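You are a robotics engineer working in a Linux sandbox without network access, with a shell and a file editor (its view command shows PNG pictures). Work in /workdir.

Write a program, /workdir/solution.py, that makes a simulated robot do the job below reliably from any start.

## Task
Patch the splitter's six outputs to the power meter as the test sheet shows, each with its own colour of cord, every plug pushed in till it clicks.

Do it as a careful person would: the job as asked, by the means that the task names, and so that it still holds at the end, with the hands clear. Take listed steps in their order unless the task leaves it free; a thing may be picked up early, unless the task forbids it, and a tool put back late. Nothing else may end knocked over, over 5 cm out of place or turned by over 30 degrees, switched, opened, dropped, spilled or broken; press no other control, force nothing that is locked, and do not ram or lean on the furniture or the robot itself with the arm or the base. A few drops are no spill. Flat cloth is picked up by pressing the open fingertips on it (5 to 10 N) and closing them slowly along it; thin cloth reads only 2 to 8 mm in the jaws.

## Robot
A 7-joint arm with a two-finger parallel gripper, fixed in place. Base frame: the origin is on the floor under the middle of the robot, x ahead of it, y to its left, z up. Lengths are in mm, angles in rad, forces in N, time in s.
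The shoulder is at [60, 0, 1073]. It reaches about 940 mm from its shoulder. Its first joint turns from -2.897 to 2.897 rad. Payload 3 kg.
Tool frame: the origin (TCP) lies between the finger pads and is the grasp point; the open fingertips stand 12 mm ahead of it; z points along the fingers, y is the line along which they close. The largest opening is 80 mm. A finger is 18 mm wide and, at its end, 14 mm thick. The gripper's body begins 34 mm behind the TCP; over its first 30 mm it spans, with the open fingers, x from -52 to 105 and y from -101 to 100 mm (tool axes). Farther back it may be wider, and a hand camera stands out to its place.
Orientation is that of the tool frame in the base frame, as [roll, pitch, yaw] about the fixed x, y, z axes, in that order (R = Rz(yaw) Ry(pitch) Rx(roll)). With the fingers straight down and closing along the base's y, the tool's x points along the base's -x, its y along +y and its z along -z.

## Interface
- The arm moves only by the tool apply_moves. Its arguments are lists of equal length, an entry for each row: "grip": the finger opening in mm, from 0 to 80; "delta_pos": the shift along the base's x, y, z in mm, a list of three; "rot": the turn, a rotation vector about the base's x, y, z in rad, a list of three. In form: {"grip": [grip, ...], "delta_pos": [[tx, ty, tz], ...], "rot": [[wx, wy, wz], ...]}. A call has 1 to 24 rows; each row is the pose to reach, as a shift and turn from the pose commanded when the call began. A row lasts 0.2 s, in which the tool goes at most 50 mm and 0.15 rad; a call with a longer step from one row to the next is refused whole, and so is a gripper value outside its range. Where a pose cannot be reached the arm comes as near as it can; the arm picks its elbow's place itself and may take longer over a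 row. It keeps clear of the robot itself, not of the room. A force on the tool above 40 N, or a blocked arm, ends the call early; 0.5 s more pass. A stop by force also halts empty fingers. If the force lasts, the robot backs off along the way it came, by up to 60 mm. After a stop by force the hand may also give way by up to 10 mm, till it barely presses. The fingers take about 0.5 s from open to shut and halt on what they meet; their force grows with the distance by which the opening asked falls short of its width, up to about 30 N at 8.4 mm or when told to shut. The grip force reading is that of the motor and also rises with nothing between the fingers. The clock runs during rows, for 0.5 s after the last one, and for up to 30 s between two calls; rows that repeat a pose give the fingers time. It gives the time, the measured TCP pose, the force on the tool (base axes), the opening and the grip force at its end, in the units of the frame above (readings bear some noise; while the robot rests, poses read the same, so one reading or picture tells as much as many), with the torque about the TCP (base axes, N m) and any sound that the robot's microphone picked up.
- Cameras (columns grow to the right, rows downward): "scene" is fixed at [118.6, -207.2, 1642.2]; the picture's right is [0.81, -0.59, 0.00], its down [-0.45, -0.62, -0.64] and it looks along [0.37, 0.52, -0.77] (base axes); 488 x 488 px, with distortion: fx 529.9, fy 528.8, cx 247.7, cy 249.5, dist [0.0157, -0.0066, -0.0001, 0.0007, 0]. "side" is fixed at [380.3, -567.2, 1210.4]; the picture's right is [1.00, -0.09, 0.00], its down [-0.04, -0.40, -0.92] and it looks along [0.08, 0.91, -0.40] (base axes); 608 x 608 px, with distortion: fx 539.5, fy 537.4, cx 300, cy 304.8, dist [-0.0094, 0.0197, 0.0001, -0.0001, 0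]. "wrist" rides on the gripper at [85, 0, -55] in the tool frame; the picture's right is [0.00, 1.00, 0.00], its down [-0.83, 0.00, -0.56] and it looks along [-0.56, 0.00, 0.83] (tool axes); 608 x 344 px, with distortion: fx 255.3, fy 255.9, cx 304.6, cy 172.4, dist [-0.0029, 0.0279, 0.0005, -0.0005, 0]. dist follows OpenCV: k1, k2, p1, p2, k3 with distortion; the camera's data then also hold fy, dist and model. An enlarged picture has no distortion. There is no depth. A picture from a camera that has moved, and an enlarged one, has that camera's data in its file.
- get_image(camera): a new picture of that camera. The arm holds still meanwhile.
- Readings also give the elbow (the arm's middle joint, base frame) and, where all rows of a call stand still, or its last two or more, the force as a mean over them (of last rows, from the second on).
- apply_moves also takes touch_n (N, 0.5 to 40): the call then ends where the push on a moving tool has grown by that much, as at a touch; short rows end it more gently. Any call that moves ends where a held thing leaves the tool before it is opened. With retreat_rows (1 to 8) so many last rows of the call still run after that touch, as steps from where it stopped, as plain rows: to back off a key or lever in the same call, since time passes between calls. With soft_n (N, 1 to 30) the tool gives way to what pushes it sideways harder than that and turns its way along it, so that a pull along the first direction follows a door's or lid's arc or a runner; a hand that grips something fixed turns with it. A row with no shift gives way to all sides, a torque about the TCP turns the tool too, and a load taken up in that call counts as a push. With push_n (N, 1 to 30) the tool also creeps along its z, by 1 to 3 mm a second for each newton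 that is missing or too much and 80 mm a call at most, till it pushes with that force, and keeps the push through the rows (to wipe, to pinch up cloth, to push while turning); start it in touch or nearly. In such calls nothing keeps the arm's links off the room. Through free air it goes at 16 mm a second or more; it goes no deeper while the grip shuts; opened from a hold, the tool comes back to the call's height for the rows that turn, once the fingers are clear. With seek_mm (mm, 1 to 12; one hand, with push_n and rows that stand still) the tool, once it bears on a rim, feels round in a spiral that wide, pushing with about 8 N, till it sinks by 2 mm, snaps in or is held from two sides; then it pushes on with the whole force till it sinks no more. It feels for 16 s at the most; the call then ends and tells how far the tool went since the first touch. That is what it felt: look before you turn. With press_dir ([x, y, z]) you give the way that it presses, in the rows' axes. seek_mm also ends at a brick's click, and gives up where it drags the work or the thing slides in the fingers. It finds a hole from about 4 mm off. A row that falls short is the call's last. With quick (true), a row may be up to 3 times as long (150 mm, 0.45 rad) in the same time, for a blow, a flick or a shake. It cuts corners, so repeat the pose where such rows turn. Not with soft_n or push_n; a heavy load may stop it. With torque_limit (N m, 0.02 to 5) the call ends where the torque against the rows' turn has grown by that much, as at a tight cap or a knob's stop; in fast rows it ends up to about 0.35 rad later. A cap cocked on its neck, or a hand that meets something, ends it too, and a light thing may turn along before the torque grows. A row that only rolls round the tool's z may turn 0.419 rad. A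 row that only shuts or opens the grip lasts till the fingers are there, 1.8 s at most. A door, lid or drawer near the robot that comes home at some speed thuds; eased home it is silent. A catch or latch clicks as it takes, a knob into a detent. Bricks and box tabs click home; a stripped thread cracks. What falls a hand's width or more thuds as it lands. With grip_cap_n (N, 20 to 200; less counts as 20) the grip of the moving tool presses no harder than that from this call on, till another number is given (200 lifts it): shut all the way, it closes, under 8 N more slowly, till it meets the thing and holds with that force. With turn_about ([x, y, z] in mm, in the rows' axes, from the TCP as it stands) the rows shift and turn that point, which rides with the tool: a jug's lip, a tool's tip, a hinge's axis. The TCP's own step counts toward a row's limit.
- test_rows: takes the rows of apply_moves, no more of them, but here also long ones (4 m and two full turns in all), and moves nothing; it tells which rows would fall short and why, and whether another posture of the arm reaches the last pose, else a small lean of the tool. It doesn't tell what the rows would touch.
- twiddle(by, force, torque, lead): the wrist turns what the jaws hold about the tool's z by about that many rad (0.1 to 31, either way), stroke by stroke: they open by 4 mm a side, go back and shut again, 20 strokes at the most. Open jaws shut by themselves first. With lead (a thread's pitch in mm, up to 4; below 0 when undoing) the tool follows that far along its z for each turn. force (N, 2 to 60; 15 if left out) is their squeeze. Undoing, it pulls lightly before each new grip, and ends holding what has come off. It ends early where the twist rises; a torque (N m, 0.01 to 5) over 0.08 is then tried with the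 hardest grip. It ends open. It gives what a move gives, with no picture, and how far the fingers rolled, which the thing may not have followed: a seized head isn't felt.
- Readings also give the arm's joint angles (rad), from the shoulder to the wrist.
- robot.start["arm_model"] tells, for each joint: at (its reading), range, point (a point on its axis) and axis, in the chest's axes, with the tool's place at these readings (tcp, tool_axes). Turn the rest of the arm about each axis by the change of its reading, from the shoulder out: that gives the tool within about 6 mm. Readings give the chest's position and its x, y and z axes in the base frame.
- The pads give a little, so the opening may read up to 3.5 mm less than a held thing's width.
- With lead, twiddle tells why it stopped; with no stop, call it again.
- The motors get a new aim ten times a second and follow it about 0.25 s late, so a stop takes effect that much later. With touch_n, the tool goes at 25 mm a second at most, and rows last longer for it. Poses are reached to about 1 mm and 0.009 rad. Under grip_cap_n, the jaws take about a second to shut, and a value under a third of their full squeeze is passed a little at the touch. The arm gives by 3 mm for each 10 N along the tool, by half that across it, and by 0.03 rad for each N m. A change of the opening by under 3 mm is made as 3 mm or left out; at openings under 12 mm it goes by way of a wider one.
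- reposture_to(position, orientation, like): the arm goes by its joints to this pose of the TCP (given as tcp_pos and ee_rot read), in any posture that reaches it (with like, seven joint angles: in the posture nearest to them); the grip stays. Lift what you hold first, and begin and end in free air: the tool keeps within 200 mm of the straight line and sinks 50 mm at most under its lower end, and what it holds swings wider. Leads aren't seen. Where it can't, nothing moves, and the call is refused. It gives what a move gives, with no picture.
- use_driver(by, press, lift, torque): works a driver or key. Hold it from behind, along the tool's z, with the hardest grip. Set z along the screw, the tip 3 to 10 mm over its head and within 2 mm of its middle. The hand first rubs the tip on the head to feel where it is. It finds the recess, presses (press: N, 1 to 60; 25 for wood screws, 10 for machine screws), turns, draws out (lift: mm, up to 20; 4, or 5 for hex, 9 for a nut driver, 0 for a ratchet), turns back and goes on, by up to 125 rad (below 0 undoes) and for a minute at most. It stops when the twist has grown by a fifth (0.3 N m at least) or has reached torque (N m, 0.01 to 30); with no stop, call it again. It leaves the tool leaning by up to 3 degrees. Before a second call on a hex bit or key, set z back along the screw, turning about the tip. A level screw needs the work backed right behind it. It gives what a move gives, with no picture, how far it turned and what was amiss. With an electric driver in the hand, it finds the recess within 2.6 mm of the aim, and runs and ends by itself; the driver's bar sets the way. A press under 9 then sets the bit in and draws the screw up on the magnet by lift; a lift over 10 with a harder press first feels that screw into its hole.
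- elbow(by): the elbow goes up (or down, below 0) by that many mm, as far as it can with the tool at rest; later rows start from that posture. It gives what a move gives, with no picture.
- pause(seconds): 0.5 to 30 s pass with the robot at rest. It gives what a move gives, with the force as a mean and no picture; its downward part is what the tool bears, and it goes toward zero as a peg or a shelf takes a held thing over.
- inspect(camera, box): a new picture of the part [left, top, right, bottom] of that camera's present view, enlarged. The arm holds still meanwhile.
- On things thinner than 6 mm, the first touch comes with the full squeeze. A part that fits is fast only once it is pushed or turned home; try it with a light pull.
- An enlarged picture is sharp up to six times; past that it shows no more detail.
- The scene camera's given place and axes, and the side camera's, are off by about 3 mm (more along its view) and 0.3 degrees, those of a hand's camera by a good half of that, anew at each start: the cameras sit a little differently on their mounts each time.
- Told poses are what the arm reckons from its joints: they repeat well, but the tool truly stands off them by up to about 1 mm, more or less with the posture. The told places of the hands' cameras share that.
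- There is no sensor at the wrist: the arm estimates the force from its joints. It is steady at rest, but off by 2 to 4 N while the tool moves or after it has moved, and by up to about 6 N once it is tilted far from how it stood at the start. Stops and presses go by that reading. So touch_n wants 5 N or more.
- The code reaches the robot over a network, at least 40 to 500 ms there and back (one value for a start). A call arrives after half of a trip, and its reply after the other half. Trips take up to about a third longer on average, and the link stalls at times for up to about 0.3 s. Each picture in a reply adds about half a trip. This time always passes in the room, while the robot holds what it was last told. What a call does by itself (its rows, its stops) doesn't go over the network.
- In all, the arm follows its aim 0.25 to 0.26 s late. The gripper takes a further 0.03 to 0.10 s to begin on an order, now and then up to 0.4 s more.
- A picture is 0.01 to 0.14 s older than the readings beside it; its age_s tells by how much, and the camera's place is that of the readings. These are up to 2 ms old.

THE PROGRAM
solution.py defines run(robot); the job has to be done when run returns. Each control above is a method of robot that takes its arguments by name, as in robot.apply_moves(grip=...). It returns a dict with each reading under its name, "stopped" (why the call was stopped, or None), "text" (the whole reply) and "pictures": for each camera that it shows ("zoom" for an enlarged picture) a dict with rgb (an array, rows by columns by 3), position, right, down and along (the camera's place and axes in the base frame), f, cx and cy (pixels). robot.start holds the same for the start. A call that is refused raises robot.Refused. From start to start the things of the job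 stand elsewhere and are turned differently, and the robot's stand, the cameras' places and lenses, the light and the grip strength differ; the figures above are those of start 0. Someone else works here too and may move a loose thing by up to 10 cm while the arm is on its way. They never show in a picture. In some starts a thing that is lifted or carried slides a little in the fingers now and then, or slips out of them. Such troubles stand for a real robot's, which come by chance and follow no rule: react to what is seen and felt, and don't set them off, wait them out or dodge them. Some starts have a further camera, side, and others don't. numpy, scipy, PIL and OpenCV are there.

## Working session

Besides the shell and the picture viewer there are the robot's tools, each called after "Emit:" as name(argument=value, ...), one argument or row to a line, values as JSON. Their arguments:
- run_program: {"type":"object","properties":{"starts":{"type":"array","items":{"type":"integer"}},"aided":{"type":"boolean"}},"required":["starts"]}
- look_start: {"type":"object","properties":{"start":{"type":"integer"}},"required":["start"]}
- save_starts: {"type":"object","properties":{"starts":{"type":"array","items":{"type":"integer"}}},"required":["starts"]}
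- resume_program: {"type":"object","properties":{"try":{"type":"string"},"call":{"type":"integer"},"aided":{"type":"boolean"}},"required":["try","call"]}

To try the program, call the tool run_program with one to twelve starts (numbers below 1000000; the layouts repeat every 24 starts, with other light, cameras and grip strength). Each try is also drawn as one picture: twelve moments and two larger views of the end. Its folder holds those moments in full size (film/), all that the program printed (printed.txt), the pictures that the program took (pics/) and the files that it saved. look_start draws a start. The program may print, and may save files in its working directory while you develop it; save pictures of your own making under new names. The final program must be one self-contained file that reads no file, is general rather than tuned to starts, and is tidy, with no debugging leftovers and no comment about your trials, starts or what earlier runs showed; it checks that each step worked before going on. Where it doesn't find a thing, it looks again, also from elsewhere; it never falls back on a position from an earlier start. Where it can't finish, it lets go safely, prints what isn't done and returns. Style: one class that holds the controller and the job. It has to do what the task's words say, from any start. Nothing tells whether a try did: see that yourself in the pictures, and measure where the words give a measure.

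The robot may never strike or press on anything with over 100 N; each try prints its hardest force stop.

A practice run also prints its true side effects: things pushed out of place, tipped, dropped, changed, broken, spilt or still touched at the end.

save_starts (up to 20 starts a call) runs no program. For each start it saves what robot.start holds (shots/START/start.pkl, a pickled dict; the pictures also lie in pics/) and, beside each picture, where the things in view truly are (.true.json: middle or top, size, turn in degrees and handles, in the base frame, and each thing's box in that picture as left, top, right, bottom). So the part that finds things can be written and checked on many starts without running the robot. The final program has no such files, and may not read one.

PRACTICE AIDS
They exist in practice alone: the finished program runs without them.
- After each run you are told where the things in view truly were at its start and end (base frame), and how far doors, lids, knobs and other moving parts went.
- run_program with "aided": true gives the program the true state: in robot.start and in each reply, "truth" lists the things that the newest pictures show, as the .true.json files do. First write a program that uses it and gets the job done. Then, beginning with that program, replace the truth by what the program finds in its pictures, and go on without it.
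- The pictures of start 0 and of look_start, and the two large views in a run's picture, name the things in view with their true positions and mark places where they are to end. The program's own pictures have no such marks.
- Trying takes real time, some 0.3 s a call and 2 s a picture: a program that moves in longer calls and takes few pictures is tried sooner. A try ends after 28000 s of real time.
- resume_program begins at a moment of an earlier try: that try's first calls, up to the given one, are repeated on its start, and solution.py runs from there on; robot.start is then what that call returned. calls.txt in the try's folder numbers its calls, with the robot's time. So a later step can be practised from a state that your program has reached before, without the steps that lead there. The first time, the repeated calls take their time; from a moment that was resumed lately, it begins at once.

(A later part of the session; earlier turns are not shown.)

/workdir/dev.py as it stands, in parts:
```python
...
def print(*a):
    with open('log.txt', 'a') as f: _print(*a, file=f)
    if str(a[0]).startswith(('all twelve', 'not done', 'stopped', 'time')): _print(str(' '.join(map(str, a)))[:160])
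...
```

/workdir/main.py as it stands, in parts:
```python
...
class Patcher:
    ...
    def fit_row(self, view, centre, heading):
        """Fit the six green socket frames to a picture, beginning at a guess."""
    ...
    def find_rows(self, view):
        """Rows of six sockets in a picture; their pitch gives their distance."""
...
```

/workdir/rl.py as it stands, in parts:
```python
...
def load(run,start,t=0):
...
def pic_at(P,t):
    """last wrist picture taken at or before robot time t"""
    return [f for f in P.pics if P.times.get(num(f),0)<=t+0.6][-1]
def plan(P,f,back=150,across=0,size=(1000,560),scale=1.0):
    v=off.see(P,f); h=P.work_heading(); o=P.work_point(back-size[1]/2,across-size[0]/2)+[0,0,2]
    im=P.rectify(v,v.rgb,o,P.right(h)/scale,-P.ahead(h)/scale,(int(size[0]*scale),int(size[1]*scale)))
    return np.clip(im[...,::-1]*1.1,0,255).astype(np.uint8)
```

Emit:
run_program(
  starts=[2,4,14,20],
  aided=true,
)

```text
start 2: the program ran to its end; ended at 1410 s after 715 calls; force stops 0; side effects: none; picture: runs/045_start2/film.png
truly, at the start (base frame, mm): blue patch cord middle [622.0, 192.0, 742.0]; blue plug middle [666.0, 487.0, 744.0], turned -8.0 degrees; blue plug middle [579.0, -104.0, 744.0], turned 172.0 degrees; orange patch cord middle [442.0, 110.0, 742.0]; orange plug middle [443.0, 408.0, 744.0], turned 0.0 degrees; orange plug middle [442.0, -188.0, 744.0], turned 180.0 degrees; green patch cord middle [630.0, 170.0, 742.0]; green plug middle [619.0, 465.0, 744.0], turned 1.0 degrees; green plug middle [635.0, -126.0, 744.0], turned -178.0 degrees; brown patch cord middle [539.0, 182.0, 742.0]; brown plug middle [561.0, 479.0, 744.0], turned -4.0 degrees; brown plug middle [517.0, -115.0, 744.0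], turned 176.0 degrees; red patch cord middle [696.0, 57.0, 742.0]; red plug middle [660.0, 353.0, 744.0], turned 6.0 degrees; red plug middle [735.0, -239.0, 744.0], turned -173.0 degrees; yellow patch cord middle [470.0, 72.0, 742.0]
truly, at the end (base frame, mm): blue patch cord middle [572.0, 131.0, 757.0]; blue plug middle [675.0, 340.0, 782.0], turned -84.0 degrees; blue plug middle [697.0, -57.0, 782.0], turned -85.0 degrees; orange patch cord middle [553.0, 136.0, 757.0]; orange plug middle [679.0, 303.0, 782.0], turned -84.0 degrees; orange plug middle [691.0, 19.0, 782.0], turned -86.0 degrees; green patch cord middle [574.0, 56.0, 753.0]; green plug middle [683.0, 265.0, 782.0], turned -83.0 degrees; green plug middle [703.0, -133.0, 782.0], turned -86.0 degrees; brown patch cord middle [555.0, 113.0, 754.0]; brown plug middle [687.0, 227.0, 782.0], turned -84.0 degrees; brown plug middle [694.0, -19.0, 782.0], turned -86.0 degrees; red patch cord middle [570.0, 4.0, 754.0]; red plug middle [691.0, 189.0, 782.0], turned -84.0 degrees; red plug middle [704.0, -171.0, 782.0], turned -86.0 degrees; yellow patch cord middle [554.0, 17.0, 755.0]
all twelve plugs are seated
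time 1409

start 4: the program ran to its end; ended at 1591 s after 934 calls; force stops 1, the hardest at 40 N; side effects: none; picture: runs/045_start4/film.png
truly, at the start (base frame, mm): blue patch cord middle [430.0, 370.0, 742.0]; blue plug middle [417.0, 668.0, 744.0], turned 2.0 degrees; blue plug middle [442.0, 72.0, 744.0], turned -178.0 degrees; orange patch cord middle [328.0, 275.0, 742.0]; orange plug middle [313.0, 573.0, 744.0], turned 3.0 degrees; orange plug middle [344.0, -23.0, 744.0], turned -177.0 degrees; green patch cord middle [559.0, 355.0, 742.0]; green plug middle [602.0, 650.0, 744.0], turned -8.0 degrees; green plug middle [514.0, 60.0, 744.0], turned 173.0 degrees; brown patch cord middle [401.0, 265.0, 742.0]; brown plug middle [360.0, 560.0, 744.0], turned 8.0 degrees; brown plug middle [441.0, -31.0, 744.0], turned -172.0 degrees; red patch cord middle [518.0, 209.0, 742.0]; red plug middle [480.0, 505.0, 744.0], turned 8.0 degrees; red plug middle [563.0, -86.0, 744.0], turned -172.0 degrees; yellow patch cord middle [352.0, 395.0, 742.0]
truly, at the end (base frame, mm): blue patch cord middle [437.0, 388.0, 756.0]; blue plug middle [531.0, 516.0, 782.0], turned -72.0 degrees; blue plug middle [560.0, 188.0, 782.0], turned -93.0 degrees; orange patch cord middle [363.0, 272.0, 748.0]; orange plug middle [544.0, 480.0, 782.0], turned -72.0 degrees; orange plug middle [346.0, 9.0, 744.0], turned -154.0 degrees; green patch cord middle [454.0, 343.0, 747.0]; green plug middle [547.0, 589.0, 744.0], turned -48.0 degrees; green plug middle [555.0, 113.0, 782.0], turned -95.0 degrees; brown patch cord middle [406.0, 251.0, 743.0]; brown plug middle [521.0, 500.0, 744.0], turned -46.0 degrees; brown plug middle [440.0, -30.0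, 744.0], turned -160.0 degrees; red patch cord middle [431.0, 291.0, 748.0]; red plug middle [409.0, 554.0, 746.0], turned -72.0 degrees; red plug middle [553.0, 74.0, 782.0], turned -92.0 degrees; yellow patch cord middle [369.0, 274.0, 749.0]
stopped: cap
not done: the blue plug at output 1, the orange plug at output 2, the orange plug at channel A, the green plug at output 3, the brown plug at output 4, the brow
time 1590

start 14: the program ran to its end; ended at 492 s after 281 calls; force stops 0; side effects: none; picture: runs/045_start14/film.png
truly, at the start (base frame, mm): blue patch cord middle [430.0, -461.0, 742.0]; blue plug middle [727.0, -483.0, 744.0], turned -94.0 degrees; blue plug middle [133.0, -439.0, 744.0], turned 86.0 degrees; orange patch cord middle [377.0, -343.0, 742.0]; orange plug middle [675.0, -342.0, 744.0], turned -90.0 degrees; orange plug middle [79.0, -344.0, 744.0], turned 90.0 degrees; green patch cord middle [323.0, -612.0, 742.0]; green plug middle [618.0, -568.0, 744.0], turned -82.0 degrees; green plug middle [28.0, -656.0, 744.0], turned 98.0 degrees; brown patch cord middle [291.0, -385.0, 742.0]; brown plug middle [586.0, -426.0, 744.0], turned -97.0 degrees; brown plug middle [-4.0, -359.0, 744.0], turned 84.0 degrees; red patch cord middle [249.0, -505.0, 742.0]; red plug middle [548.0, -499.0, 744.0], turned -89.0 degrees; red plug middle [-49.0, -512.0, 744.0], turned 91.0 degrees; yellow patch cord middle [280.0, -401.0, 742.0]
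truly, at the end (base frame, mm): blue patch cord middle [438.0, -470.0, 754.0]; blue plug middle [613.0, -611.0, 782.0], turned -179.0 degrees; blue plug middle [277.0, -590.0, 785.0], turned 174.0 degrees; orange patch cord middle [424.0, -334.0, 743.0]; orange plug middle [682.0, -342.0, 744.0], turned -80.0 degrees; orange plug middle [323.0, -485.0, 748.0], turned -166.0 degrees; green patch cord middle [314.0, -528.0, 743.0]; green plug middle [559.0, -410.0, 745.0], turned -102.0 degrees; green plug middle [53.0, -640.0, 744.0], turned 115.0 degrees; brown patch cord middle [296.0, -437.0, 748.0]; brown plug middle [500.0, -612.0, 782.0], turned -180.0 degrees; brown plug middle [13.0, -360.0, 744.0], turned 85.0 degrees; red patch cord middle [243.0, -514.0, 747.0]; red plug middle [462.0, -612.0, 782.0], turned 180.0 degrees; red plug middle [-50.0, -512.0, 744.0], turned 91.0 degrees; yellow patch cord middle [261.0, -443.0, 749.0]
stopped: a box was lost from sight
not done: the orange plug at output 2, the orange plug at channel A, the green plug at output 3, the green plug at channel E, the brown plug at channel B, the r
time 491

start 20: the program ran to its end; ended at 715 s after 419 calls; force stops 0; side effects: none; picture: runs/045_start20/film.png
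truly, at the start (base frame, mm): blue patch cord middle [422.0, 450.0, 742.0]; blue plug middle [221.0, 671.0, 744.0], turned 43.0 degrees; blue plug middle [622.0, 229.0, 744.0], turned -138.0 degrees; orange patch cord middle [350.0, 404.0, 742.0]; orange plug middle [166.0, 636.0, 744.0], turned 39.0 degrees; orange plug middle [534.0, 176.0, 744.0], turned -135.0 degrees; green patch cord middle [497.0, 552.0, 742.0]; green plug middle [329.0, 798.0, 744.0], turned 34.0 degrees; green plug middle [667.0, 307.0, 747.0], turned -145.0 degrees; brown patch cord middle [439.0, 300.0, 742.0]; brown plug middle [195.0, 471.0, 744.0], turned 55.0 degrees; brown plug middle [684.0, 129.0, 744.0], turned -125.0 degrees; red patch cord middle [565.0, 386.0, 742.0]; red plug middle [329.0, 568.0, 744.0], turned 51.0 degrees; red plug middle [803.0, 207.0, 744.0], turned -127.0 degrees; yellow patch cord middle [338.0, 503.0, 742.0]
truly, at the end (base frame, mm): blue patch cord middle [410.0, 490.0, 753.0]; blue plug middle [360.0, 714.0, 782.0], turned -56.0 degrees; blue plug middle [620.0, 394.0, 782.0], turned -48.0 degrees; orange patch cord middle [382.0, 468.0, 755.0]; orange plug middle [381.0, 683.0, 782.0], turned -56.0 degrees; orange plug middle [569.0, 450.0, 782.0], turned -48.0 degrees; green patch cord middle [489.0, 517.0, 747.0]; green plug middle [343.0, 776.0, 744.0], turned 29.0 degrees; green plug middle [671.0, 337.0, 782.0], turned -49.0 degrees; brown patch cord middle [404.0, 424.0, 755.0]; brown plug middle [423.0, 619.0, 782.0], turned -56.0 degrees; brown plug middle [595.0, 422.0, 782.0], turned -48.0 degrees; red patch cord middle [502.0, 360.0, 753.0]; red plug middle [444.0, 588.0, 782.0], turned -56.0 degrees; red plug middle [695.0,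 308.0, 782.0], turned -48.0 degrees; yellow patch cord middle [429.0, 428.0, 755.0]
not done: the green plug at output 3
time 714
```

```bash
cd /workdir; python3 lg.py 045 2 | cut -c1-900 | head -50
```

```text
box [701.9 247 783.4] 6.4 21.7 |box [681 -31.6 783.3] -9.2 20.2 |S0 |wall 1 red 70 0.95 |wall 1 brown 69 0.1 |handle by green 1 [('red', 1)] |
51 gre1 (635,-125,-87) .99 t0 |rake d 80 c30 at [646 -48] stroke 135 |h0.4 |
77 gre1 (549,-97,-53) .99 t1 D |pick deep 7 20  |
100 gre1 (550,-98,-53) .99 t2 D |pick deep 5 7.6  |insert 1 -0.2 z -0.1 |OK |lift [683.8 -29.7 794.2] -9.4 18.1 need 62.5 spare 42.8 [652.3 -82.4 807.6] [2.3 2.3 -14.9] |lift [685.6 -34.1 796.2] -8.1 18 need 57.1 spare 41.1 [655.1 -87.7 809.8] [-1.7 4.3 -11.5] |lift [687.7 -40.5 794.8] -6.1 18 need 49.8 spare 37.6 [659.1 -94.7 808.6] [-3.6 3.2 -10.8] |lift [690.8 -46.9 795 ] -4.1 17.7 need 41.9 spare 32.8 [664.1 -101.9 808.9] [-3 1.8 -11.6] |lift [693.6 -52.1 795 ] -2.5 17.6 need 35.5 spare 28.7 [668.2 -107.8 809 ] [-5.5 3.4 -10.5] |lift [696.6 -57.8 795 ] -0.4 17.8 need 28.2 spare 24.7 [673.9 -114.5 809 ] [-4.7 1.7 -9.6] |lift [700.4 -63.4 794.6] 1.5 18.4 need 20.9 spare 20.1 [678.8 -120.9 808.3] [-4.6 0.1 -11.6] |lift [703.8 -68.9 794.7] 3.5 18.4 need 14.1 spare 15.9 [684.7 -126.5 808.8] [-4 -0.7 -10.6] |lift [707.8 -74 794.7] 5.4 18.4 need 7.2 spare 11.5 [690.8 -132.4 808.6] [-5 -0.1 
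211 red0 (659,352,94) .99 t0 |drag h8.1 |
233 red0 (623,347,96) .99 t1 |rake d 55 c15 at [645 294] stroke 90 |h0.1 |
257 red1 (732,-225,-74) .88 t0 |rake d 225 c83 at [675 -13] stroke 220 |h0.2 |no green [611 393 744] 0.98 |
293 blu0 (642,452,61) .99 t0 |rake d 55 c15 at [639 407] stroke 84 |h0.1 |
316 blu1 (480,-94,-56) .9 t0 D X |pick high 5.7 20  |S1 |
391 red1 (643,-161,-24) .99 t1 |R40 c33 at [607 -145] -24 sk0 to [587 -175] -25 cord |h-0.3 |width 0.6 |
419 gre0 (529,250,72) .98 t0 D |pick high 3.6 7.6  |insert 1 0.3 z 0.3 |OK |
468 red0 (576,300,66) .99 t2 |R55 c38 at [555 250] 75 sk0 to [553 210] 65 cord |h0 |width 0 |
497 red0 (561,266,39) .99 t3 D |pick deep 0.3 7.8  |insert 1 -0.1 z -0.3 |OK |
542 blu1 (478,-100,-65) .98 t1 D X |pick high 7.1 20  |
562 blu1 (478,-100,-66) .98 t2 D X |R-3 c100 at [480 -103] -66 sk0 to [531 -82] -40 body |h8.4 |
577 blu1 (478,-100,-66) .98 t3 D X |pick high 6.7 20  |
597 blu1 (478,-100,-66) .98 t4 D X |R40 c123 at [463 -64] -70 sk0 to [497 -55] -40 cord |h2.8 |width 1.4 |
625 red1 (649,-214,-37) .98 t2 |rake d 55 c49 at [632 -178] stroke 49 |h0.1 |
646 red1 (620,-226,-49) .99 t3 |R-3 c50 at [622 -229] -49 sk0 lean 8 to [582 -249] -55 body |h4 |width 7.8 |
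674 bro1 (505,-100,-75) .95 t0 D |pick high 8.1 20  |
698 bro1 (506,-100,-75) .98 t1 D |pick high 3.7 7.8  |insert 1 -0.2 z -0.2 |OK |
747 ora1 (442,-188,-87) .98 t0 D |pick high 3.7 7.8  |insert 1 -0.2 z -0.4 |OK |
800 red1 (585,-250,-75) .99 t4 D |pick deep -0 8  |insert 1 -0 z 0.1 |OK |
850 yel0 (470,375,92) .98 t0 D |pick deep 0.2 7.8  |insert 1 0.4 z 0.2 |OK |
903 yel1 (464,-229,-58) .98 t0 D |pick deep 0.2 7.8  |insert 1 0.2 z -0.3 |OK |
949 blu0 (609,478,66) .98 t1 D |pick deep -0.1 7.8  |insert 1 -0.2 z -0.5 |OK |
996 bro0 (557,475,77) .96 t0 D |pick deep 0 7.8  |insert 1 -0.4 z -0.5 |OK |
1046 ora0 (442,408,86) .98 t0 D |pick deep 0.1 7.8  |insert 1 -0.3 z -0.1 |OK |
1094 blu1 (527,-85,-52) .98 t5 D |R-3 c78 at [529 -88] -52 sk0 to [499 -108] -55 body |h3.6 |width 7.6 |
1123 blu1 (496,-106,-56) .98 t6 D |R40 c64 at [474 -74] -60 sk0 to [443 -54] -55 cord |h-0 |width 0.2 |
1154 blu1 (456,-90,-63) .99 t7 D |R45 c97 at [436 -51] -66 sk0 to [411 -28] -70 cord |h0.3 |width 1 |
1189 blu1 (426,-71,-65) .99 t8 D |pick deep 0.4 8  |seek -1.6 |insert 0 0.1 z -3 |failed, arrived True None 8 [0.5 0.1 0 ] |remeasured [714.7 -74.3 782.2] 4.4 13.1 moved 41.2 |
1283 blu1 (584,-65,4) .98 t10 D |R-3 c114 at [587 -65] 4 sk0 lean 8 to [507 -135] 5 body |h4.3 |width 7.8 |
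1312 blu1 (506,-133,-11) .98 t11 D |R50 c131 at [463 -115] -48 sk20 to [449 -56] -70 cord |h0.3 |width 0 |
1341 blu1 (480,-98,-7) .99 t12 D |R-3 c137 at [483 -98] -7 sk0 to [453 -118] -10 body |pick deep 0.3 7.8  |insert 1 -0 z -0.3 |OK |remeasured [699.7 249.2 783.2] 6.2 12 moved 3 |remeasured [714.9 -73.6 782.8] 4.4 11.1 moved 41.1 |all twelve plugs are seated |time 1409
```

```bash
cd /workdir; sed -i 's/^    else:$/    elif l.startswith("lift"):\n        n=re.findall(r"need (\\S+) spare (\\S+)",l)[0]; l=f"L{float(n[0]):.0f}\/{float(n[1]):.0f}"\n    else:/' lg.py; for s in 14 20; do echo == $s; python3 lg.py 045 $s | cut -c1-700 | head -30; done
```

```text
== 14
box [518.9 -626.1 784 ] -90.3 18.8 |box [228.3 -575.9 783.6] -85.1 18 |S0 |wall 1 green 83 0.15 |wall -1 green 39 0.9 |wall 1 green 57 0.96 |handle by blue 1 [('green', -1), ('green', 1)] |
38 blu1 (133,-439,176) .99 t0 D |pick high 3.6 7.8  |insert 1 -0 z -0.5 |OK |L49/40 |L48/38 |L42/30 |L34/22 |L28/14 |L21/6 |L15/0 |remeasured [233.4 -618.2 784.4] -88.2 17 moved 42.6 |wall -1 green -9 0.53 |wall 1 green 24 0.96 |proud 13.2 None |
121 gre0 (618,-569,7) .97 t0 |rake d 55 c15 at [563 -590] stroke 102 |h0.5 |@ 141 thud None [2, -1, 2] |no green [618 -519 744] 0 |
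148 gre1 (54,-639,-156) .98 t0 |
152 red0 (546,-478,9) .99 t0 D |pick high 3.7 7.8  |insert 1 -0.7 z -0.1 |OK |
194 bro0 (586,-426,-7) .97 t0 D |pick high 3.1 7.8  |insert 1 -0.1 z -0.5 |OK |
238 gre0 (575,-389,8) .99 t1 D |pick high 7.9 20  |
262 gre0 (574,-390,7) .98 t2 D |R80 c56 at [497 -408] 46 sk20 to [504 -431] 1 cord |h0.4 |width 0.3 |
294 gre0 (578,-399,22) .99 t3 D |R45 c69 at [537 -415] 21 sk0 to [553 -430] 1 cord |h0.2 |width 1.2 |
323 gre0 (597,-425,3) .99 t4 D |R-3 c40 at [600 -425] 3 sk0 to [560 -415] 1 body |h3.8 |width 7.8 |
352 yel0 (577,-373,5) .97 t0 D |pick deep 0.2 7.8  |insert 1 -0.3 z -0.2 |OK |
400 blu0 (731,-484,-4) .97 t0 D |pick deep 0 8.1  |insert 1 -0 z -0.4 |OK |
444 gre1 (54,-639,-155) .99 t5 |
447 ora1 (79,-344,-180) .97 t0 D |pick high 3.5 7.8  |failed, arrived True None 7.8 [0.1 -0.7 1.5] |stopped: a box was lost from sight |not done: the orange plug at output 2, the orange plug at channel A, the green plug at output 3, the green plu |time 491
== 20
box [433 592.5 783.4] 48.5 22.3 |box [644.2 388.8 783.3] 41.5 21.2 |S0 |wall -1 green 64 0.76 |wall 1 green -8 0.82 |handle by blue 0 [('green', -1)] |
37 blu0 (220,670,133) .97 t0 |rake d 55 c15 at [267 640] stroke 60 |h1.2 |
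56 blu0 (195,636,117) .99 t1 D |pick high 6.9 20  |
79 blu0 (194,636,118) .97 t2 D |R40 c39 at [213 602] 106 sk-20 to [254 578] 105 cord |h0.8 |width 2 |truth off [1.2 1.4 2.4] 0 [740, 753] |
106 blu0 (232,614,110) .99 t3 D |pick high 4.3 7.7  |insert 1 -0.4 z 0.1 |OK |L59/42 |L52/37 |L44/33 |L37/29 |L32/26 |L25/22 |L18/18 |L12/14 |L5/10 |L1/8 |L-0/7 |remeasured [426 644.6 782.5] 33.1 19.1 moved 35.7 |wall -1 green 3 0.96 |wall 1 green 15 0.95 |proud -inf None |
194 red0 (330,567,143) .0 t0 D |pick deep 0.7 7.9  |insert 1 0.1 z -0.7 |OK |truth off [-0 -0.8 3.2] 2 [741, 752] |
238 gre1 (667,308,-53) .97 t0 X |drag h10.8 |
256 gre1 (659,301,-59) .98 t1 |rake d 25 c32 at [657 332] stroke 110 |h0.4 |
279 gre1 (580,237,-55) .99 t2 D X |pick high 2.7 7.7  |insert 1 0 z -0.3 |OK |
320 gre0 (344,776,115) .92 t0 |
324 yel1 (514,256,-62) .98 t0 D |pick high 3.3 7.9  |insert 1 -0.2 z -0.7 |OK |
367 bro0 (195,470,145) .98 t0 D |pick deep 0.5 7.9  |insert 1 0.2 z -0.4 |OK |
411 blu1 (582,218,-60) .99 t0 D |pick high 3.4 7.9  |insert 1 -0.1 z 0.3 |OK |
455 ora1 (529,185,-61) .98 t0 D |pick deep 0.2 7.9  |insert 1 -0.5 z -0.2 |OK |
499 red1 (752,219,-2) .98 t0 |rake d 40 c21 at [736 241] stroke 87 |h0.2 |
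520 red1 (717,171,-1) .99 t1 D |pick deep 0.1 7.9  |insert 1 -0.5 z -0.4 |OK |
564 gre0 (344,776,115) .91 t5 |
568 bro1 (649,150,-33) .98 t0 D |pick deep -0 7.9  |insert 1 0.2 z -0.2 |OK |
615 yel0 (208,684,123) .98 t0 D |pick deep 0.2 7.9  |insert 1 0.1 z -0.3 |OK |
664 ora0 (138,635,120) .98 t0 D |pick deep 0 7.9  |insert 1 -0.4 z -0.3 |OK |
708 gre0 (344,776,114) .89 t10 |
709 gre0 (344,775,115) .89 t15 |remeasured [426.2 643.7 781.7] 33.7 11.5 moved 35.6 |remeasured [644.7 390.3 781.5] 41.6 11.3 moved 1.6 |not done: the green plug at output 3 |time 714
```

View /workdir/runs/045_start14/film.png

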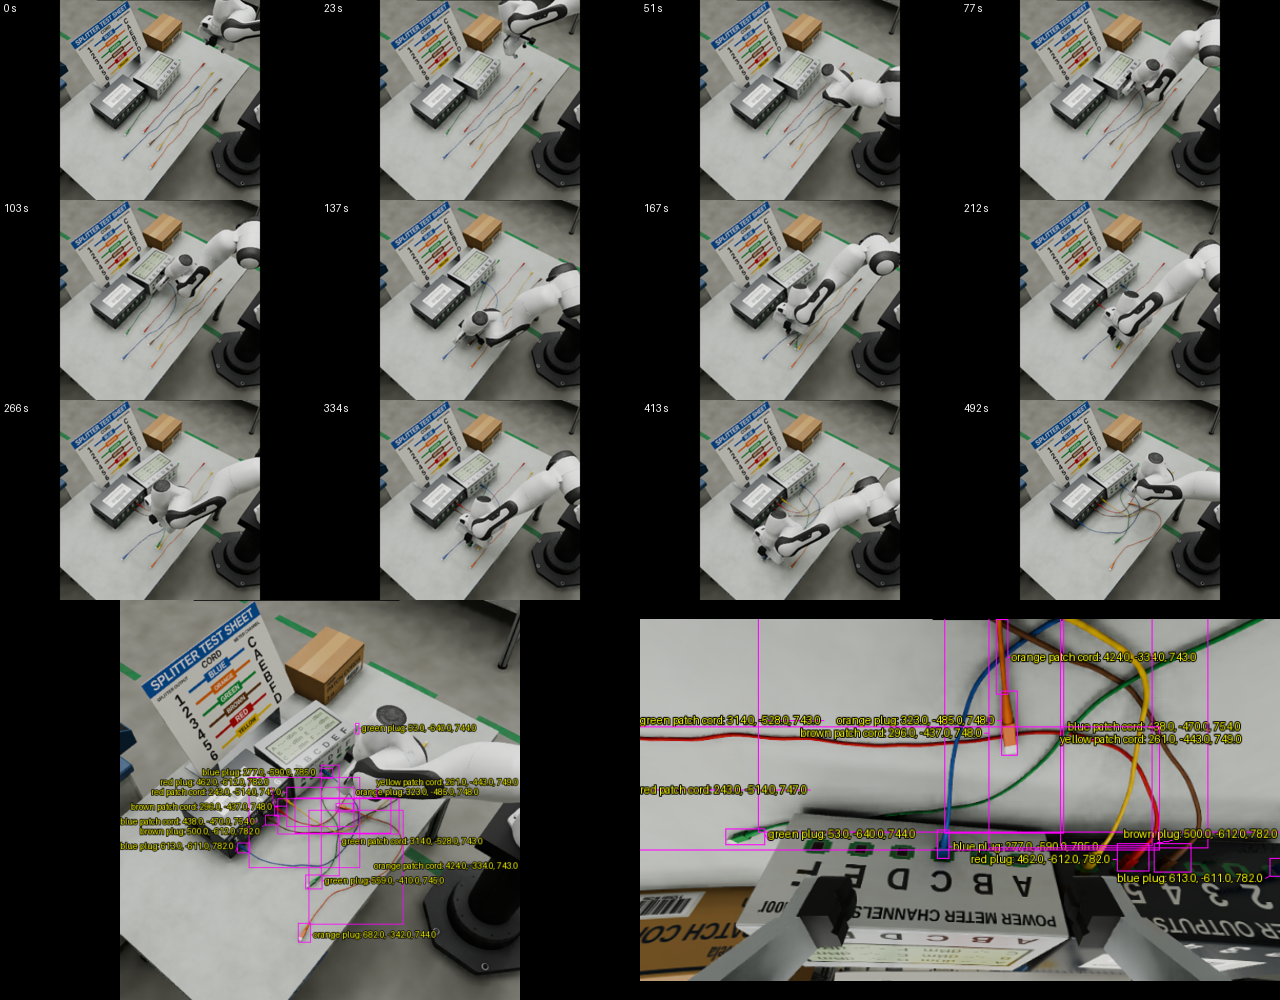

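```bash
cd /workdir; cat > /tmp/t.py <<'EOF'
from rl import *
P=load('045',14,480)
print([(b.centre,np.degrees(b.heading)) for b in P.boxes])
ims=[]
for f in P.pics[-4:]:
    v=off.see(P,f); b=P.boxes[1]
    fit=P.fit_row(v,b.centre,b.heading); print(f,fit.centre.round(1),np.degrees(fit.heading).round(1),round(fit.score,1),[(r.centre.round(1),np.degrees(r.heading).round(1),round(r.score,1)) for r in P.find_rows(v)])
    ims.append(cv2.imread(f))
cv2.imwrite('v/a.png',np.vstack([np.hstack(ims[:2]),np.hstack(ims[2:])]))
EOF
python3 /tmp/t.py; python3 lg.py 045 4 | cut -c1-420 | head -40
```

```text
[(array([ 519.17924587, -628.15462858,  782.21041258]), np.float64(-90.3)), (array([ 233.4, -618.2,  784.4]), np.float64(-88.2))]
runs/045_start14/pics/310_wrist.png [ 236.9 -606.4  788.3] -84.1 3.3 []
runs/045_start14/pics/319_wrist.png [ 231.3 -629.5  802.4] -66.1 1.4 []
runs/045_start14/pics/321_wrist.png [ 243.3 -645.   784. ] -71.1 1.5 []
runs/045_start14/pics/323_wrist.png [ 238.6 -602.4  784.7] -95.5 5.1 []
box [557.9 443.2 783.4] 4 26.1 |box [576.2 164.8 783.8] -2.6 24.7 |S0 |wall -1 green 43 0.68 |handle by blue 0 [('green', -1)] |
37 blu0 (417,669,91) .96 t0 D |pick deep 1.8 8.2  |seek 5.6 |insert 0 -5.8 z 1.6 |failed, arrived True None 8.2 [-5.6 4.1 -10.6] |remeasured [543.2 436.7 781.3] 8.1 23.1 moved 15.4 |check 0 [(inf, 'blue', 0)] |no blue [512 530 743] 0 |S1 |remeasured [541.3 435.2 781.2] 8.9 24.2 moved 17.4 |remeasured [574.5 166.4 781.1] -2.6 24.5 moved 2.4 |check 0 [(inf, 'blue', 0)] |S1 |remeasured [538.7 430.6 781.4] 10.6 23.3 move
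338 ora0 (311,572,93) .98 t0 D |pick deep 1.3 7.8  |insert 1 -0 z -0.6 |OK |L73/28 |L65/31 |L58/33 |L51/34 |L44/34 |L36/33 |L30/30 |L22/28 |L16/24 |L9/21 |L2/17 |L0/16 |remeasured [568.8 486.3 783.3] -7.8 22.2 moved 27.7 |check 0 [(inf, 'blue', 0)] |wall -1 green 3 0.99 |wall 1 green 13 0.98 |proud 31.5 ((114), (21)) |@ 477 passed its limit at 40 N (the [1, 0, -2] |remeasured [578.9 476.4 780.7] -2.2 21.3 moved 32 |p
517 red0 (479,505,97) .9 t0 X |rake d 55 c15 at [502 450] stroke 64 |h0.1 |
538 gre1 (513,62,-95) .97 t0 |rake d 70 c21 at [534 131] stroke 116 |h0.3 |no green [600 650 744] 0.91 |S3 |
609 red1 (536,-36,-48) .99 t0 |rake d 55 c15 at [525 4] stroke 86 |h0.8 |
630 red1 (501,-56,-52) .98 t1 D |pick deep 0.4 7.8  |insert 1 -0.1 z -0.2 |OK |
674 gre1 (430,71,-75) .95 t1 D X |pick high 8 20  |
696 gre1 (430,71,-77) .95 t2 D X |pick high 8 20  |
718 gre1 (430,71,-76) .96 t3 D X |R-3 c100 at [431 68] -76 sk0 to [451 128] -77 body |h7.9 |
738 gre1 (430,71,-75) .95 t4 D X |R205 c105 at [446 269] -163 sk-40 to [315 274] -163 cord |h0.7 |width 0.8 |
777 blu1 (418,71,-75) .98 t0 D |pick high 3.5 7.8  |insert 1 -0.2 z -0.3 |OK |
818 yel1 (358,99,-89) .97 t0 D |pick high 4.2 7.8  |insert 1 0.2 z 0.1 |OK |
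863 bro0 (358,559,87) .94 t0 D |pick high 3.6 7.8  |failed, arrived True None 7.8 [0.3 1.6 -0.7] |remeasured [553.6 484.5 780.9] 8.4 17.8 moved 48.1 |
905 red0 (454,540,81) .93 t1 |R115 c58 at [434 428] 74 sk0 to [380 425] 74 cord |h-0 |width 0.8 |no green [549 590 744] 0.93 |S3 |no brown [450 469 744] 0.86 |S3 |no brown [450 469 744] 0.75 |S4 |
1069 red0 (444,516,47) .91 t2 D |pick high 4.6 7.8  |seek -2.2 |insert 0 -5.3 z -0.8 |@ 1155 it sank and bears again, or is held from two sides; [-1, 2, -2] |seek 7.5 |insert 0 -3 z 3.7 |failed, arrived True None 7.8 [-0.4 2.4 -1.4] |remeasured [544.3 488.3 782.3] 13.9 7.4 moved 61.8 |truth off [3.4 0.2 2.8] -8 [740, 754] |
1175 red0 (422,441,-19) .88 t4 D X |R-3 c40 at [424 440] -19 sk0 to [395 560] -9 body |h3.8 |width 10.9 |truth off [2.1 -2.2 -0.2] 1 [740, 748] |
1205 ora1 (344,11,-64) .96 t0 D |R40 c33 at [326 46] -64 sk0 to [360 69] -69 cord |R-3 c40 at [345 8] -64 sk0 to [375 28] -69 body |R40 c50 at [327 46] -24 sk40 to [360 69] -69 cord |
1270 gre1 (439,116,-114) .98 t5 |rake d 25 c57 at [466 138] stroke 45 |h0.5 |
1290 gre1 (408,114,-96) .98 t6 D |pick high 3.9 7.8  |insert 1 -0.5 z -0.4 |OK |
1330 yel0 (341,629,87) .97 t0 D |pick deep -0.1 7.8  |seek 1.1 |insert 0 0.9 z 1.8 |seek 0.7 |insert 0 2.5 z 1 |failed, arrived True None 7.8 [1.8 0.4 -1.9] |remeasured [555.3 486.9 780.5] 14 6.9 moved 58.6 |
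1456 yel0 (443,367,-4) .96 t2 D |R-3 c40 at [446 367] -4 sk0 to [466 337] -9 body |h3.6 |width 7.8 |
1480 yel0 (465,339,-16) .97 t3 D |pick deep -0.4 7.8  |seek -3.3 |insert 0 1.7 z 1.6 |seek -0.2 |insert 0 0.3 z 1 |failed, arrived True None 7.8 [0.8 1.1 -2.4] |remeasured [560.5 485 780.8] 16.1 6.9 moved 59.5 |stopped: cap |not done: the blue plug at output 1, the orange plug at output 2, the orange plug at channel A, the green plug |time 1590
```

View /workdir/v/a.png

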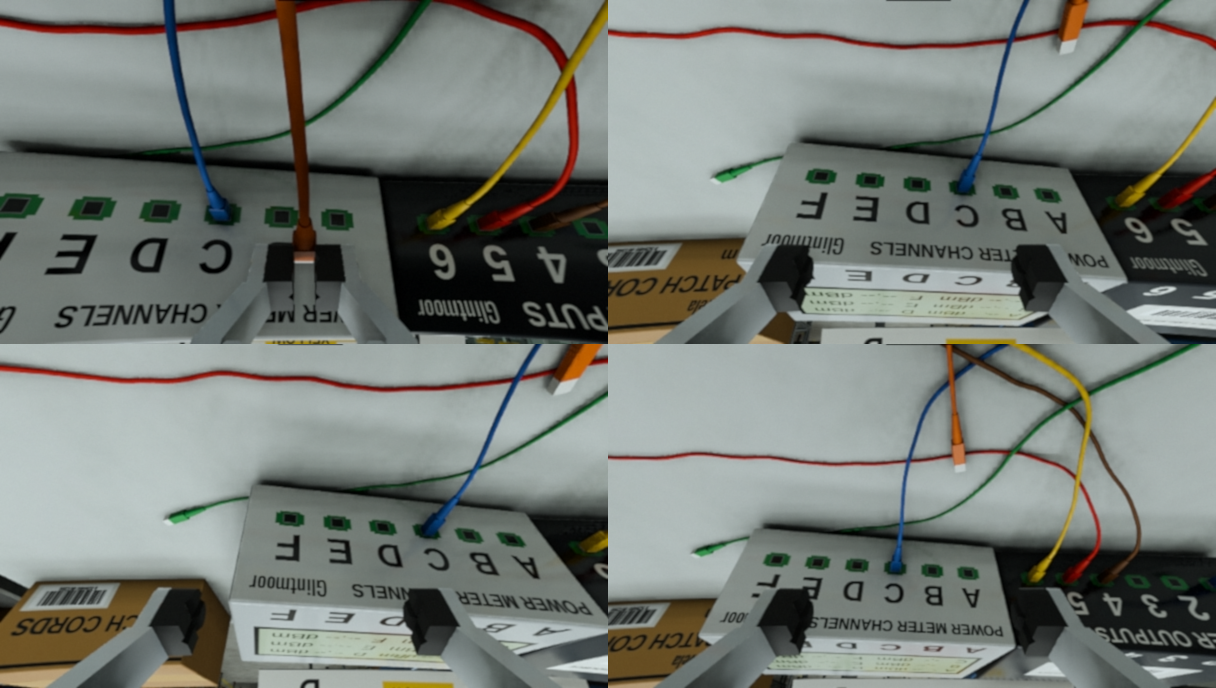

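```bash
cd /workdir; grep -v "seated .* 0.0$" runs/045_start4/log.txt | sed -n '7,75p' | cut -c1-140
```

```text
  wall -1 green 43.0 0.68
handle by blue 0 [('green', -1)]
37 handle blue 0 [417.1 669.4] 91 0.96 tries 0 direct True crossed False cord 400 {'pick': 0, 'body': 40, 'cord': 33}
      @ 51 None stopped in row 9: the force on the tool changed by as much as was aske [2.0, 0.0, -1.0]
  pick deep 1.8 8.2 table 739.2
  refit [ 0.6 -0.5 -0.4] -0.0 28.2 aside 0.1 z 793.9 level 794.0
     press -4.8 5.1
     press -3.7 6.9
     press -3.4 10.1
     press -2.8 12.6
     press -1.6 14.4
     seek 5.6
     press 7.1 5.5
  insert 0 lateral -5.8 z 1.6
      @ 96 None stopped in row 5: the force on the tool changed by as much as was aske [-3.0, 1.0, -11.0]
      @ 97 None stopped in row 2: the force on the tool changed by as much as was aske [-4.0, 4.0, -13.0]
      @ 99 None stopped in row 2: the force on the tool changed by as much as was aske [-2.0, 2.0, -12.0]
  failed, arrived True None 8.2 [ -5.6   4.1 -10.6]
      @ 102 None stopped in row 6: the force on the tool changed by as much as was aske [-5.0, -2.0, -5.0]
      @ 102 None stopped in row 1: the force on the tool changed by as much as was aske [-5.0, -3.0, -5.0]
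      @ 104 None stopped in row 1: the force on the tool changed by as much as was aske [-5.0, -4.0, -6.0]
      @ 105 snap None [-11.0, -5.0, -0.0]
      @ 106 None stopped in row 1: the force on the tool changed by as much as was aske [-6.0, -4.0, -2.0]
      @ 107 None stopped in row 1: the force on the tool changed by as much as was aske [-3.0, -2.0, -2.0]
      @ 109 None stopped in row 2: the force on the tool changed by as much as was aske [-1.0, -1.0, -5.0]
remeasured [543.2 436.7 781.3] 8.1 23.1 moved 15.4
  seated blue 0 0.98
  seated green 0 0.01
  seated yellow 0 0.02
check 0 [(inf, 'blue', 0)]
  grip seated blue 0 7.8
     press -4.0 2.9
     press -3.8 8.4
     press -3.5 12.9
     press -1.8 12.7
     press -0.4 13.7
     press 1.3 14.1
     press 3.0 13.9
     press 4.7 16.3
     press 5.9 16.9
      @ 138 None stopped in row 6: the force on the tool changed by as much as was aske [-6.0, -6.0, 1.0]
      @ 139 None stopped in row 1: the force on the tool changed by as much as was aske [-1.0, -4.0, -0.0]
      @ 140 None stopped in row 1: the force on the tool changed by as much as was aske [-7.0, -9.0, 0.0]
      @ 142 None stopped in row 1: the force on the tool changed by as much as was aske [-2.0, -5.0, 2.0]
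not there blue [512. 530. 743.] 0.0
survey 187 missing 1 [('yellow', 344, 694, 90, 0.97, 74), ('orange', 312, 572, 92, 0.96, 43), ('red', 563, -85, -81, 0.97, 134), ('brown', 4
remeasured [541.3 435.2 781.2] 8.9 24.2 moved 17.4
  seated blue 0 0.98
  seated green 0 0.01
  seated brown 0 0.01
  seated yellow 0 0.01
remeasured [574.5 166.4 781.1] -2.6 24.5 moved 2.4
  seated yellow 1 0.11
check 0 [(inf, 'blue', 0)]
  grip seated blue 0 7.8
     press -4.0 5.5
     press -3.9 10.9
     press -2.9 11.5
     press -0.5 11.8
     press 0.1 14.4
     press 1.7 15.0
     press 3.0 16.5
     press 5.1 16.1
      @ 216 None stopped in row 7: the force on the tool changed by as much as was aske [-2.0, -2.0, -1.0]
      @ 217 None stopped in row 1: the force on the tool changed by as much as was aske [-5.0, -4.0, 1.0]
      @ 218 None stopped in row 1: the force on the tool changed by as much as was aske [-8.0, -6.0, 2.0]
      @ 221 None stopped in row 1: the force on the tool changed by as much as was aske [-0.0, -3.0, 1.0]
      @ 223 None stopped in row 2: the force on the tool changed by as much as was aske [0.0, -2.0, -1.0]
survey 262 missing 1 [('yellow', 344, 693, 90, 0.97, 75), ('orange', 312, 572, 92, 0.97, 43), ('red', 563, -86, -81, 0.97, 134), ('brown', 4
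```

```bash
cd /workdir; ls runs | wc -l; cat > lat.py <<'EOF'
"""per run: force just before each click (socket index), and failures"""
import sys,re,glob
sock={'blue': (0, 2), 'orange': (1, 0), 'green': (2, 4), 'brown': (3, 1), 'red': (4, 5),'yellow': (5, 3)}
for run in sys.argv[1:]:
  for d in sorted(glob.glob(f'runs/{run}_start*'),key=lambda d:int(d.split('start')[1])):
    try: L=open(d+'/log.txt').read().split('\n')
    except: continue
    out=[];pr=[];key='';seek=False
    for l in L:
        m=re.match(r'\d+ handle (\w+) (\d)',l)
        if m: key='SM'[int(m[2])]+str(sock[m[1]][int(m[2])]+1); pr=[]
        if 'refit' in l: pr=[];seek=False
        m=re.match(r'\s+press (\S+) (\S+)',l)
        if m and not seek: pr.append((float(m[1]),float(m[2])))
        if re.match(r'\s+seek',l): seek=True
        m=re.match(r'\s+insert (\w+)',l)
        if m:
            ok=m[1] not in('0','False')
            if ok and not seek: out.append(f"{key}:{pr[-2][1]:.0f}" if len(pr)>1 else f"{key}:<")
            elif pr and pr[-1][0]>-5.5: out.append(f"{key}:{'s' if ok else 'X'}{pr[-1][1]:.0f}@{pr[-1][0]:.0f}")
            else: out.append(f"{key}:{'b' if ok else 'B'}")
    print(d[5:],' '.join(out))
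EOF
python3 lat.py 039 040 041 044 045 | cut -c1-220
```

```text
104
039_start4 
040_start4 
041_start1 S5:s17@-5 M3:12 S2:8 M6:X15@-4 M6:s14@1 S4:s15@-2 S3:11 M5:12 S6:s16@-5 M2:s16@-3 M1:12 S1:13 M4:10
041_start2 S5:8 M2:9 S6:11
041_start4 M2:b M5:b S5:12 M3:14 M4:b S4:10 S2:13 M6:8 S1:12 M1:B M1:b S6:X17@-4 S6:X16@-1 S6:13
041_start6 M5:10 M4:7 S5:12 M3:b S4:13 S2:10 S3:7 S1:10 S6:12 M6:10 M2:8 M1:11
041_start9 S5:7 S1:14 M5:14 S2:s14@-4 M4:s17@-3 M2:14 S3:12 S4:s17@-3 M3:7 M1:7 M6:13 S6:s16@-5
041_start11 M5:14 S5:12 S4:8 M3:13 S3:8 S6:9 S2:7 M1:10 M4:9 M2:s14@-4 S1:8 M6:10
041_start14 S3:b S5:12 S4:11 S6:8 S1:9 M3:11 S2:8 M1:13 M6:13 M4:s14@-4 M2:10
041_start20 M4:B M4:s16@-3 S5:s16@-3 M3:8 M1:B M1:13 S4:12 M6:10 M2:B M2:s15@-3 S2:8
044_start2 S5:8 M2:X1@7 M2:X18@-4 M2:9 S6:11 S2:7 S3:12 S4:8 S1:9 M4:9 M5:10 M3:s14@-3
044_start4 M6:8 M5:9 S5:9 M4:10 M3:12 S4:9 M2:12 S2:14 M1:11 S1:12 S6:12
044_start14 S3:11 S5:11 S4:s14@-4 S6:9 S1:9 M3:13 S2:8 M1:8 M6:9 M4:11 M2:6
044_start20 M5:10 M4:B S5:12 M4:13 M3:8 M1:B M1:s14@-3 S4:12 S6:X19@-3 S6:X16@-5 S6:12 M6:12 M2:11 S1:12 S2:8
045_start2 M5:11 S3:12 S5:9 M2:9 M1:13 M6:12 S6:13 M4:11 S1:8 S4:8 S2:8 M3:X14@-2 M3:11
045_start4 S1:X14@-2 S2:14 M6:10 M3:10 M4:13 S5:X17@-4 S5:X19@1 M5:8 S6:X19@1 S6:X21@1 S6:X18@-4 S6:X15@-1
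045_start14 M3:11 S5:10 S4:10 S6:9 S1:10
045_start20 S1:12 S5:11 M5:9 M4:12 S4:11 M3:9 M1:13 M6:10 M2:12 S6:10 S2:9
```

```bash
cd /workdir; cat > /tmp/t.py <<'EOF'
from rl import *
P=load('045',4,520)
ims=[]
for t in (517,538,600,674,738,777,818,863):
    f=pic_at(P,t); im=plan(P,f,back=90,size=(900,500),scale=0.55); cv2.putText(im,str(t),(5,20),0,0.7,(0,0,255),2); ims.append(im)
cv2.imwrite('v/a.png',np.vstack([np.hstack(ims[i:i+2]) for i in range(0,8,2)]))
EOF
python3 /tmp/t.py; sed -n '/^338 handle/,/^609 handle/p' runs/045_start4/log.txt | grep -v "seated .* 0.0$" | grep -v "press\|lift" | cut -c1-170
```

```text
338 handle orange 0 [310.8 572.2] 93 0.98 tries 0 direct True crossed False cord 400 {'pick': 0, 'body': 40, 'cord': 33}
      @ 351 None stopped in row 8: the force on the tool changed by as much as was aske [1.0, 0.0, 1.0]
  pick deep 1.3 7.8 table 739.6
  refit [-0.6 -0.9 -0.6] 0.5 26.0 aside 0.2 z 793.7 level 793.6
      @ 378 snap None [-12.0, -5.0, 2.0]
  insert 1 lateral -0.0 z -0.6
the orange plug at output 2 clicked in
  grip seated orange 0 7.8
remeasured [568.8 486.3 783.3] -7.8 22.2 moved 27.7
  seated blue 0 0.98
  seated orange 0 0.87
  seated green 0 0.02
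  seated brown 0 0.01
  seated yellow 0 0.03
check 0 [(inf, 'blue', 0)]
  grip seated blue 0 7.8
      @ 446 None stopped in row 6: the force on the tool changed by as much as was aske [-5.0, -3.0, 0.0]
      @ 448 None stopped in row 1: the force on the tool changed by as much as was aske [-7.0, -6.0, -0.0]
      @ 449 None stopped in row 1: the force on the tool changed by as much as was aske [-2.0, -2.0, -2.0]
      @ 451 None stopped in row 1: the force on the tool changed by as much as was aske [-0.0, -1.0, -0.0]
  wall -1 green 3.0 0.99
  wall 1 green 13.0 0.98
proud 31.5 (np.float64(114.0), np.float64(21.0))
      @ 473 None stopped in row 13: the force on the tool changed by as much as was ask [-1.0, 1.0, -1.0]
      @ 477 None stopped in row 15: the force on the tool passed its limit at 40 N (the [1.0, 0.0, -2.0]
remeasured [578.9 476.4 780.7] -2.2 21.3 moved 32.0
proud 8.5 None
survey 515 missing 1 [('yellow', 343, 694, 91, 0.97, 74), ('red', 562, -86, -81, 0.96, 135), ('brown', 440, -29, -82, 0.98, 171), ('green', 513, 61, -97, 0.95, 185), ('or
517 handle red 0 [479.3 505. ] 97 0.9 tries 0 direct False crossed True cord 400 {'drag': 75, 'cord': 50, 'rake': 15}
  rake d 55.0 cost 15 at [502. 450.] stroke 64
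      @ 529 None stopped in row 8: the force on the tool changed by as much as was aske [0.0, -0.0, 1.0]
  height 0.1
538 handle green 1 [513.2  62.3] -95 0.97 tries 0 direct False crossed False cord 400 {'drag': 75, 'cord': 130, 'rake': 21}
  rake d 70.0 cost 21 at [534. 131.] stroke 116
      @ 550 None stopped in row 8: the force on the tool changed by as much as was aske [1.0, 0.0, -0.0]
  height 0.3
not there green [600. 650. 744.] 0.91
survey 605 missing 3 [('yellow', 343, 693, 91, 0.97, 74), ('red', 536, -37, -48, 0.98, 162), ('brown', 440, -28, -78, 0.98, 171), ('orange', 346, 49, -94, 0.98, 77), ('gr
609 handle red 1 [536.  -36.2] -48 0.99 tries 0 direct False crossed False cord 160 {'drag': 75, 'cord': 38, 'rake': 15}
```

View /workdir/v/a.png

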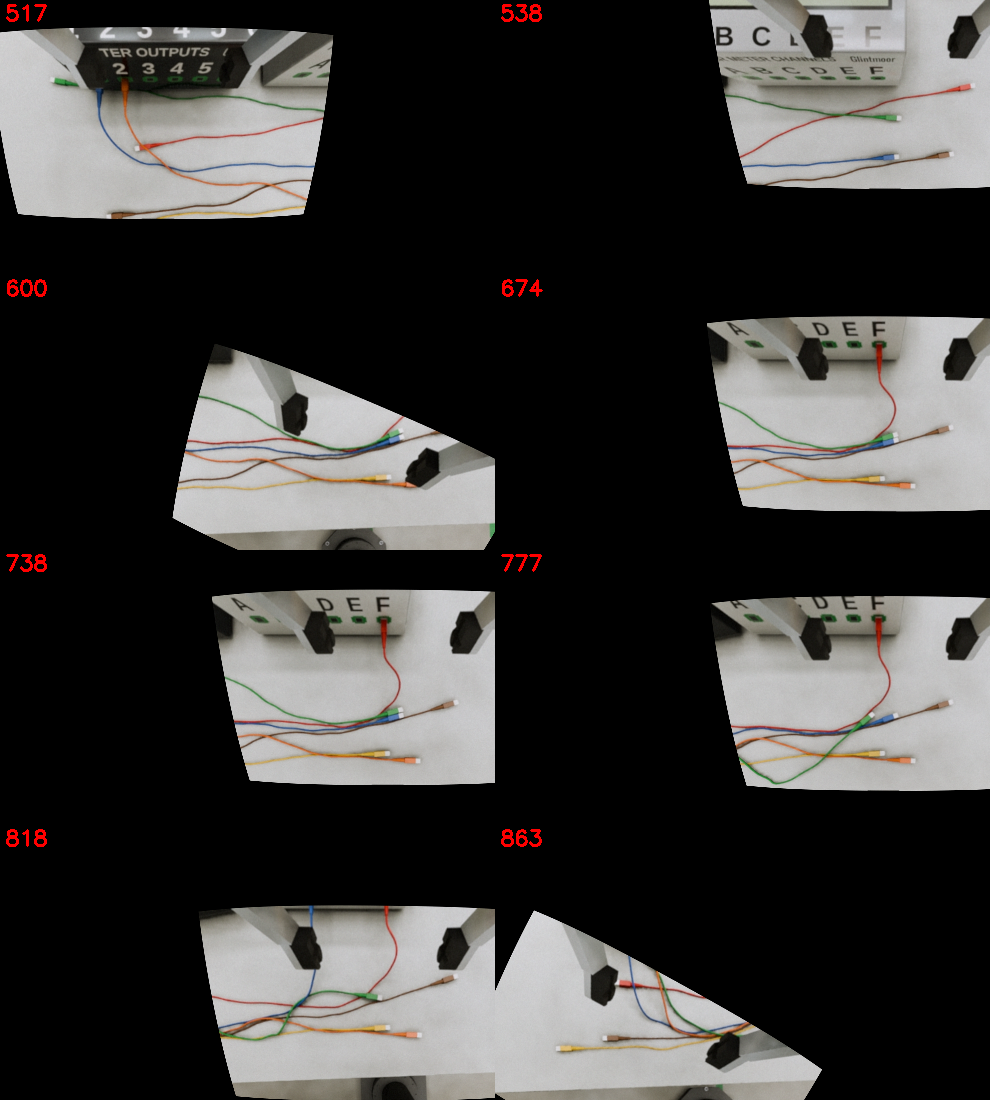

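```bash
cd /workdir; for r in 045_start4 044_start20 045_start2 044_start2; do echo $r; grep -n seek runs/$r/calls.txt | cut -c1-110; done; head -5 runs/045_start4/calls.txt | cut -c1-200; cat e2.py | head -30; grep -B3 -A3 "seek" runs/044_start20/log.txt | grep -E "press|seek|insert" | tr -s ' ' | tr '\n' ';' | cut -c1-900
```

```text
045_start4
044_start20
045_start2
044_start2
1 2.0 s apply_moves
2 2.1 s get_image
3 5.0 s apply_moves
4 5.1 s get_image
5 7.9 s apply_moves
def run(robot):
    P = Patcher(robot)
    P.locate_boxes(); P.calibrate_mount()
    P.sheet = {'blue': (0, 2), 'orange': (1, 0), 'green': (2, 4), 'brown': (3, 1), 'red': (4, 5), 'yellow': (5, 3)}
    P.survey()
    P.find_snags(0); P.find_snags(1)
    for k in range(2):
        plug = P.examine(min(P.loose, key=lambda p: P.box_gap(p.centre[None])[0] + 500 * (P.radius(p.centre) > 800) + 500 * (abs((p.centre - P.work_point(0, 0)) @ P.right(P.work_heading())) > 260)))
        h = min(P.boxes, key=lambda box: np.linalg.norm(box.centre - plug.centre)).heading
        lean = np.radians(30)
        point = plug.centre + P.ahead(plug.heading) * 7 + P.ahead(h) * 3.5
        pos = P.at_height(point, P.tip_drop(lean) + 8)
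        gap0 = P.box_gap(plug.centre[None])[0]; h0 = plug.heading
        if P.clearance(pos, h, lean) < 2: _print('no room', gap0); break
        P.grip = 0.0; P.come_over(pos, h, lean)
        z = P.lower(point, h, lean)
        P.rows(np.outer(np.arange(1, 17), -P.ahead(h) * 4), push_n=5, press_dir=[0, 0, -1])
        z2 = P.pos[2] - P.table - P.tip_drop(lean); P.rise()
        P.expect_at(plug, plug.centre - P.ahead(h) * 40)
        plug = P.examine(plug)
        t = min((t for t in P.truth if t['name'] == plug.colour + ' plug'), key=lambda t: np.linalg.norm(np.array(t['centre']) - plug.centre))
        _print('drag', plug.colour, round(gap0), round(np.degrees(h0)), 'h', round(z, 1), round(z2, 1), '->', round(P.box_gap(plug.centre[None])[0]), round(np.degrees(plug.heading)), round(t['yaw'] + 90), t['foot_top_z'])
    cands = [p for p in P.loose if P.accessible(p.centre, p.heading) and p.colour in ('orange', 'yellow') and P.radius(p.centre) < 650]
    plug = P.examine(max(cands, key=lambda p: P.box_gap(p.centre[None])[0]))
    colour, end = plug.key; box, index = P.boxes[end], P.sheet[colour][end]
    P.grip = 20.0; P.come_over(P.at_height(plug.centre, P.tip_drop(P.LEAN)), plug.heading, P.LEAN)
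    held = P.pick(plug); P.carry(plug, box, index)
    for dy, dz in ((0, 0), (0, 1), (0, 2), (0, 3), (0, -1), (0, 1), (1, 1), (-1, 1), (0, 0)):
        mouth = P.aim(box, index, held); f, r = P.ahead(box.heading), P.right(box.heading)
        seen = mouth[2] - held.level
 press -7.7 11.9; press -7.4 14.9; seek -0.4; press -0.3 14.8; press 0.7 16.3; press 2.6 18.7; press -7.5 11.5; press -6.4 14.3; seek -1.8; press -1.8 8.9; press 0.0 12.2; press 2.2 11.8; press -6.0 13.2; press -3.4 14.1; seek -3.2; insert 1 lateral -0.1 z -0.0; press -4.1 9.7; press -3.7 13.8; press -2.8 19.0; seek -2.0; press -1.8 12.4; press -1.4 19.1; press -0.9 23.8; press -4.8 5.1; press -4.7 9.7; press -4.7 15.7; seek -0.0; press 0.0 13.2; press 0.1 19.7; press 0.5 23.2;
```

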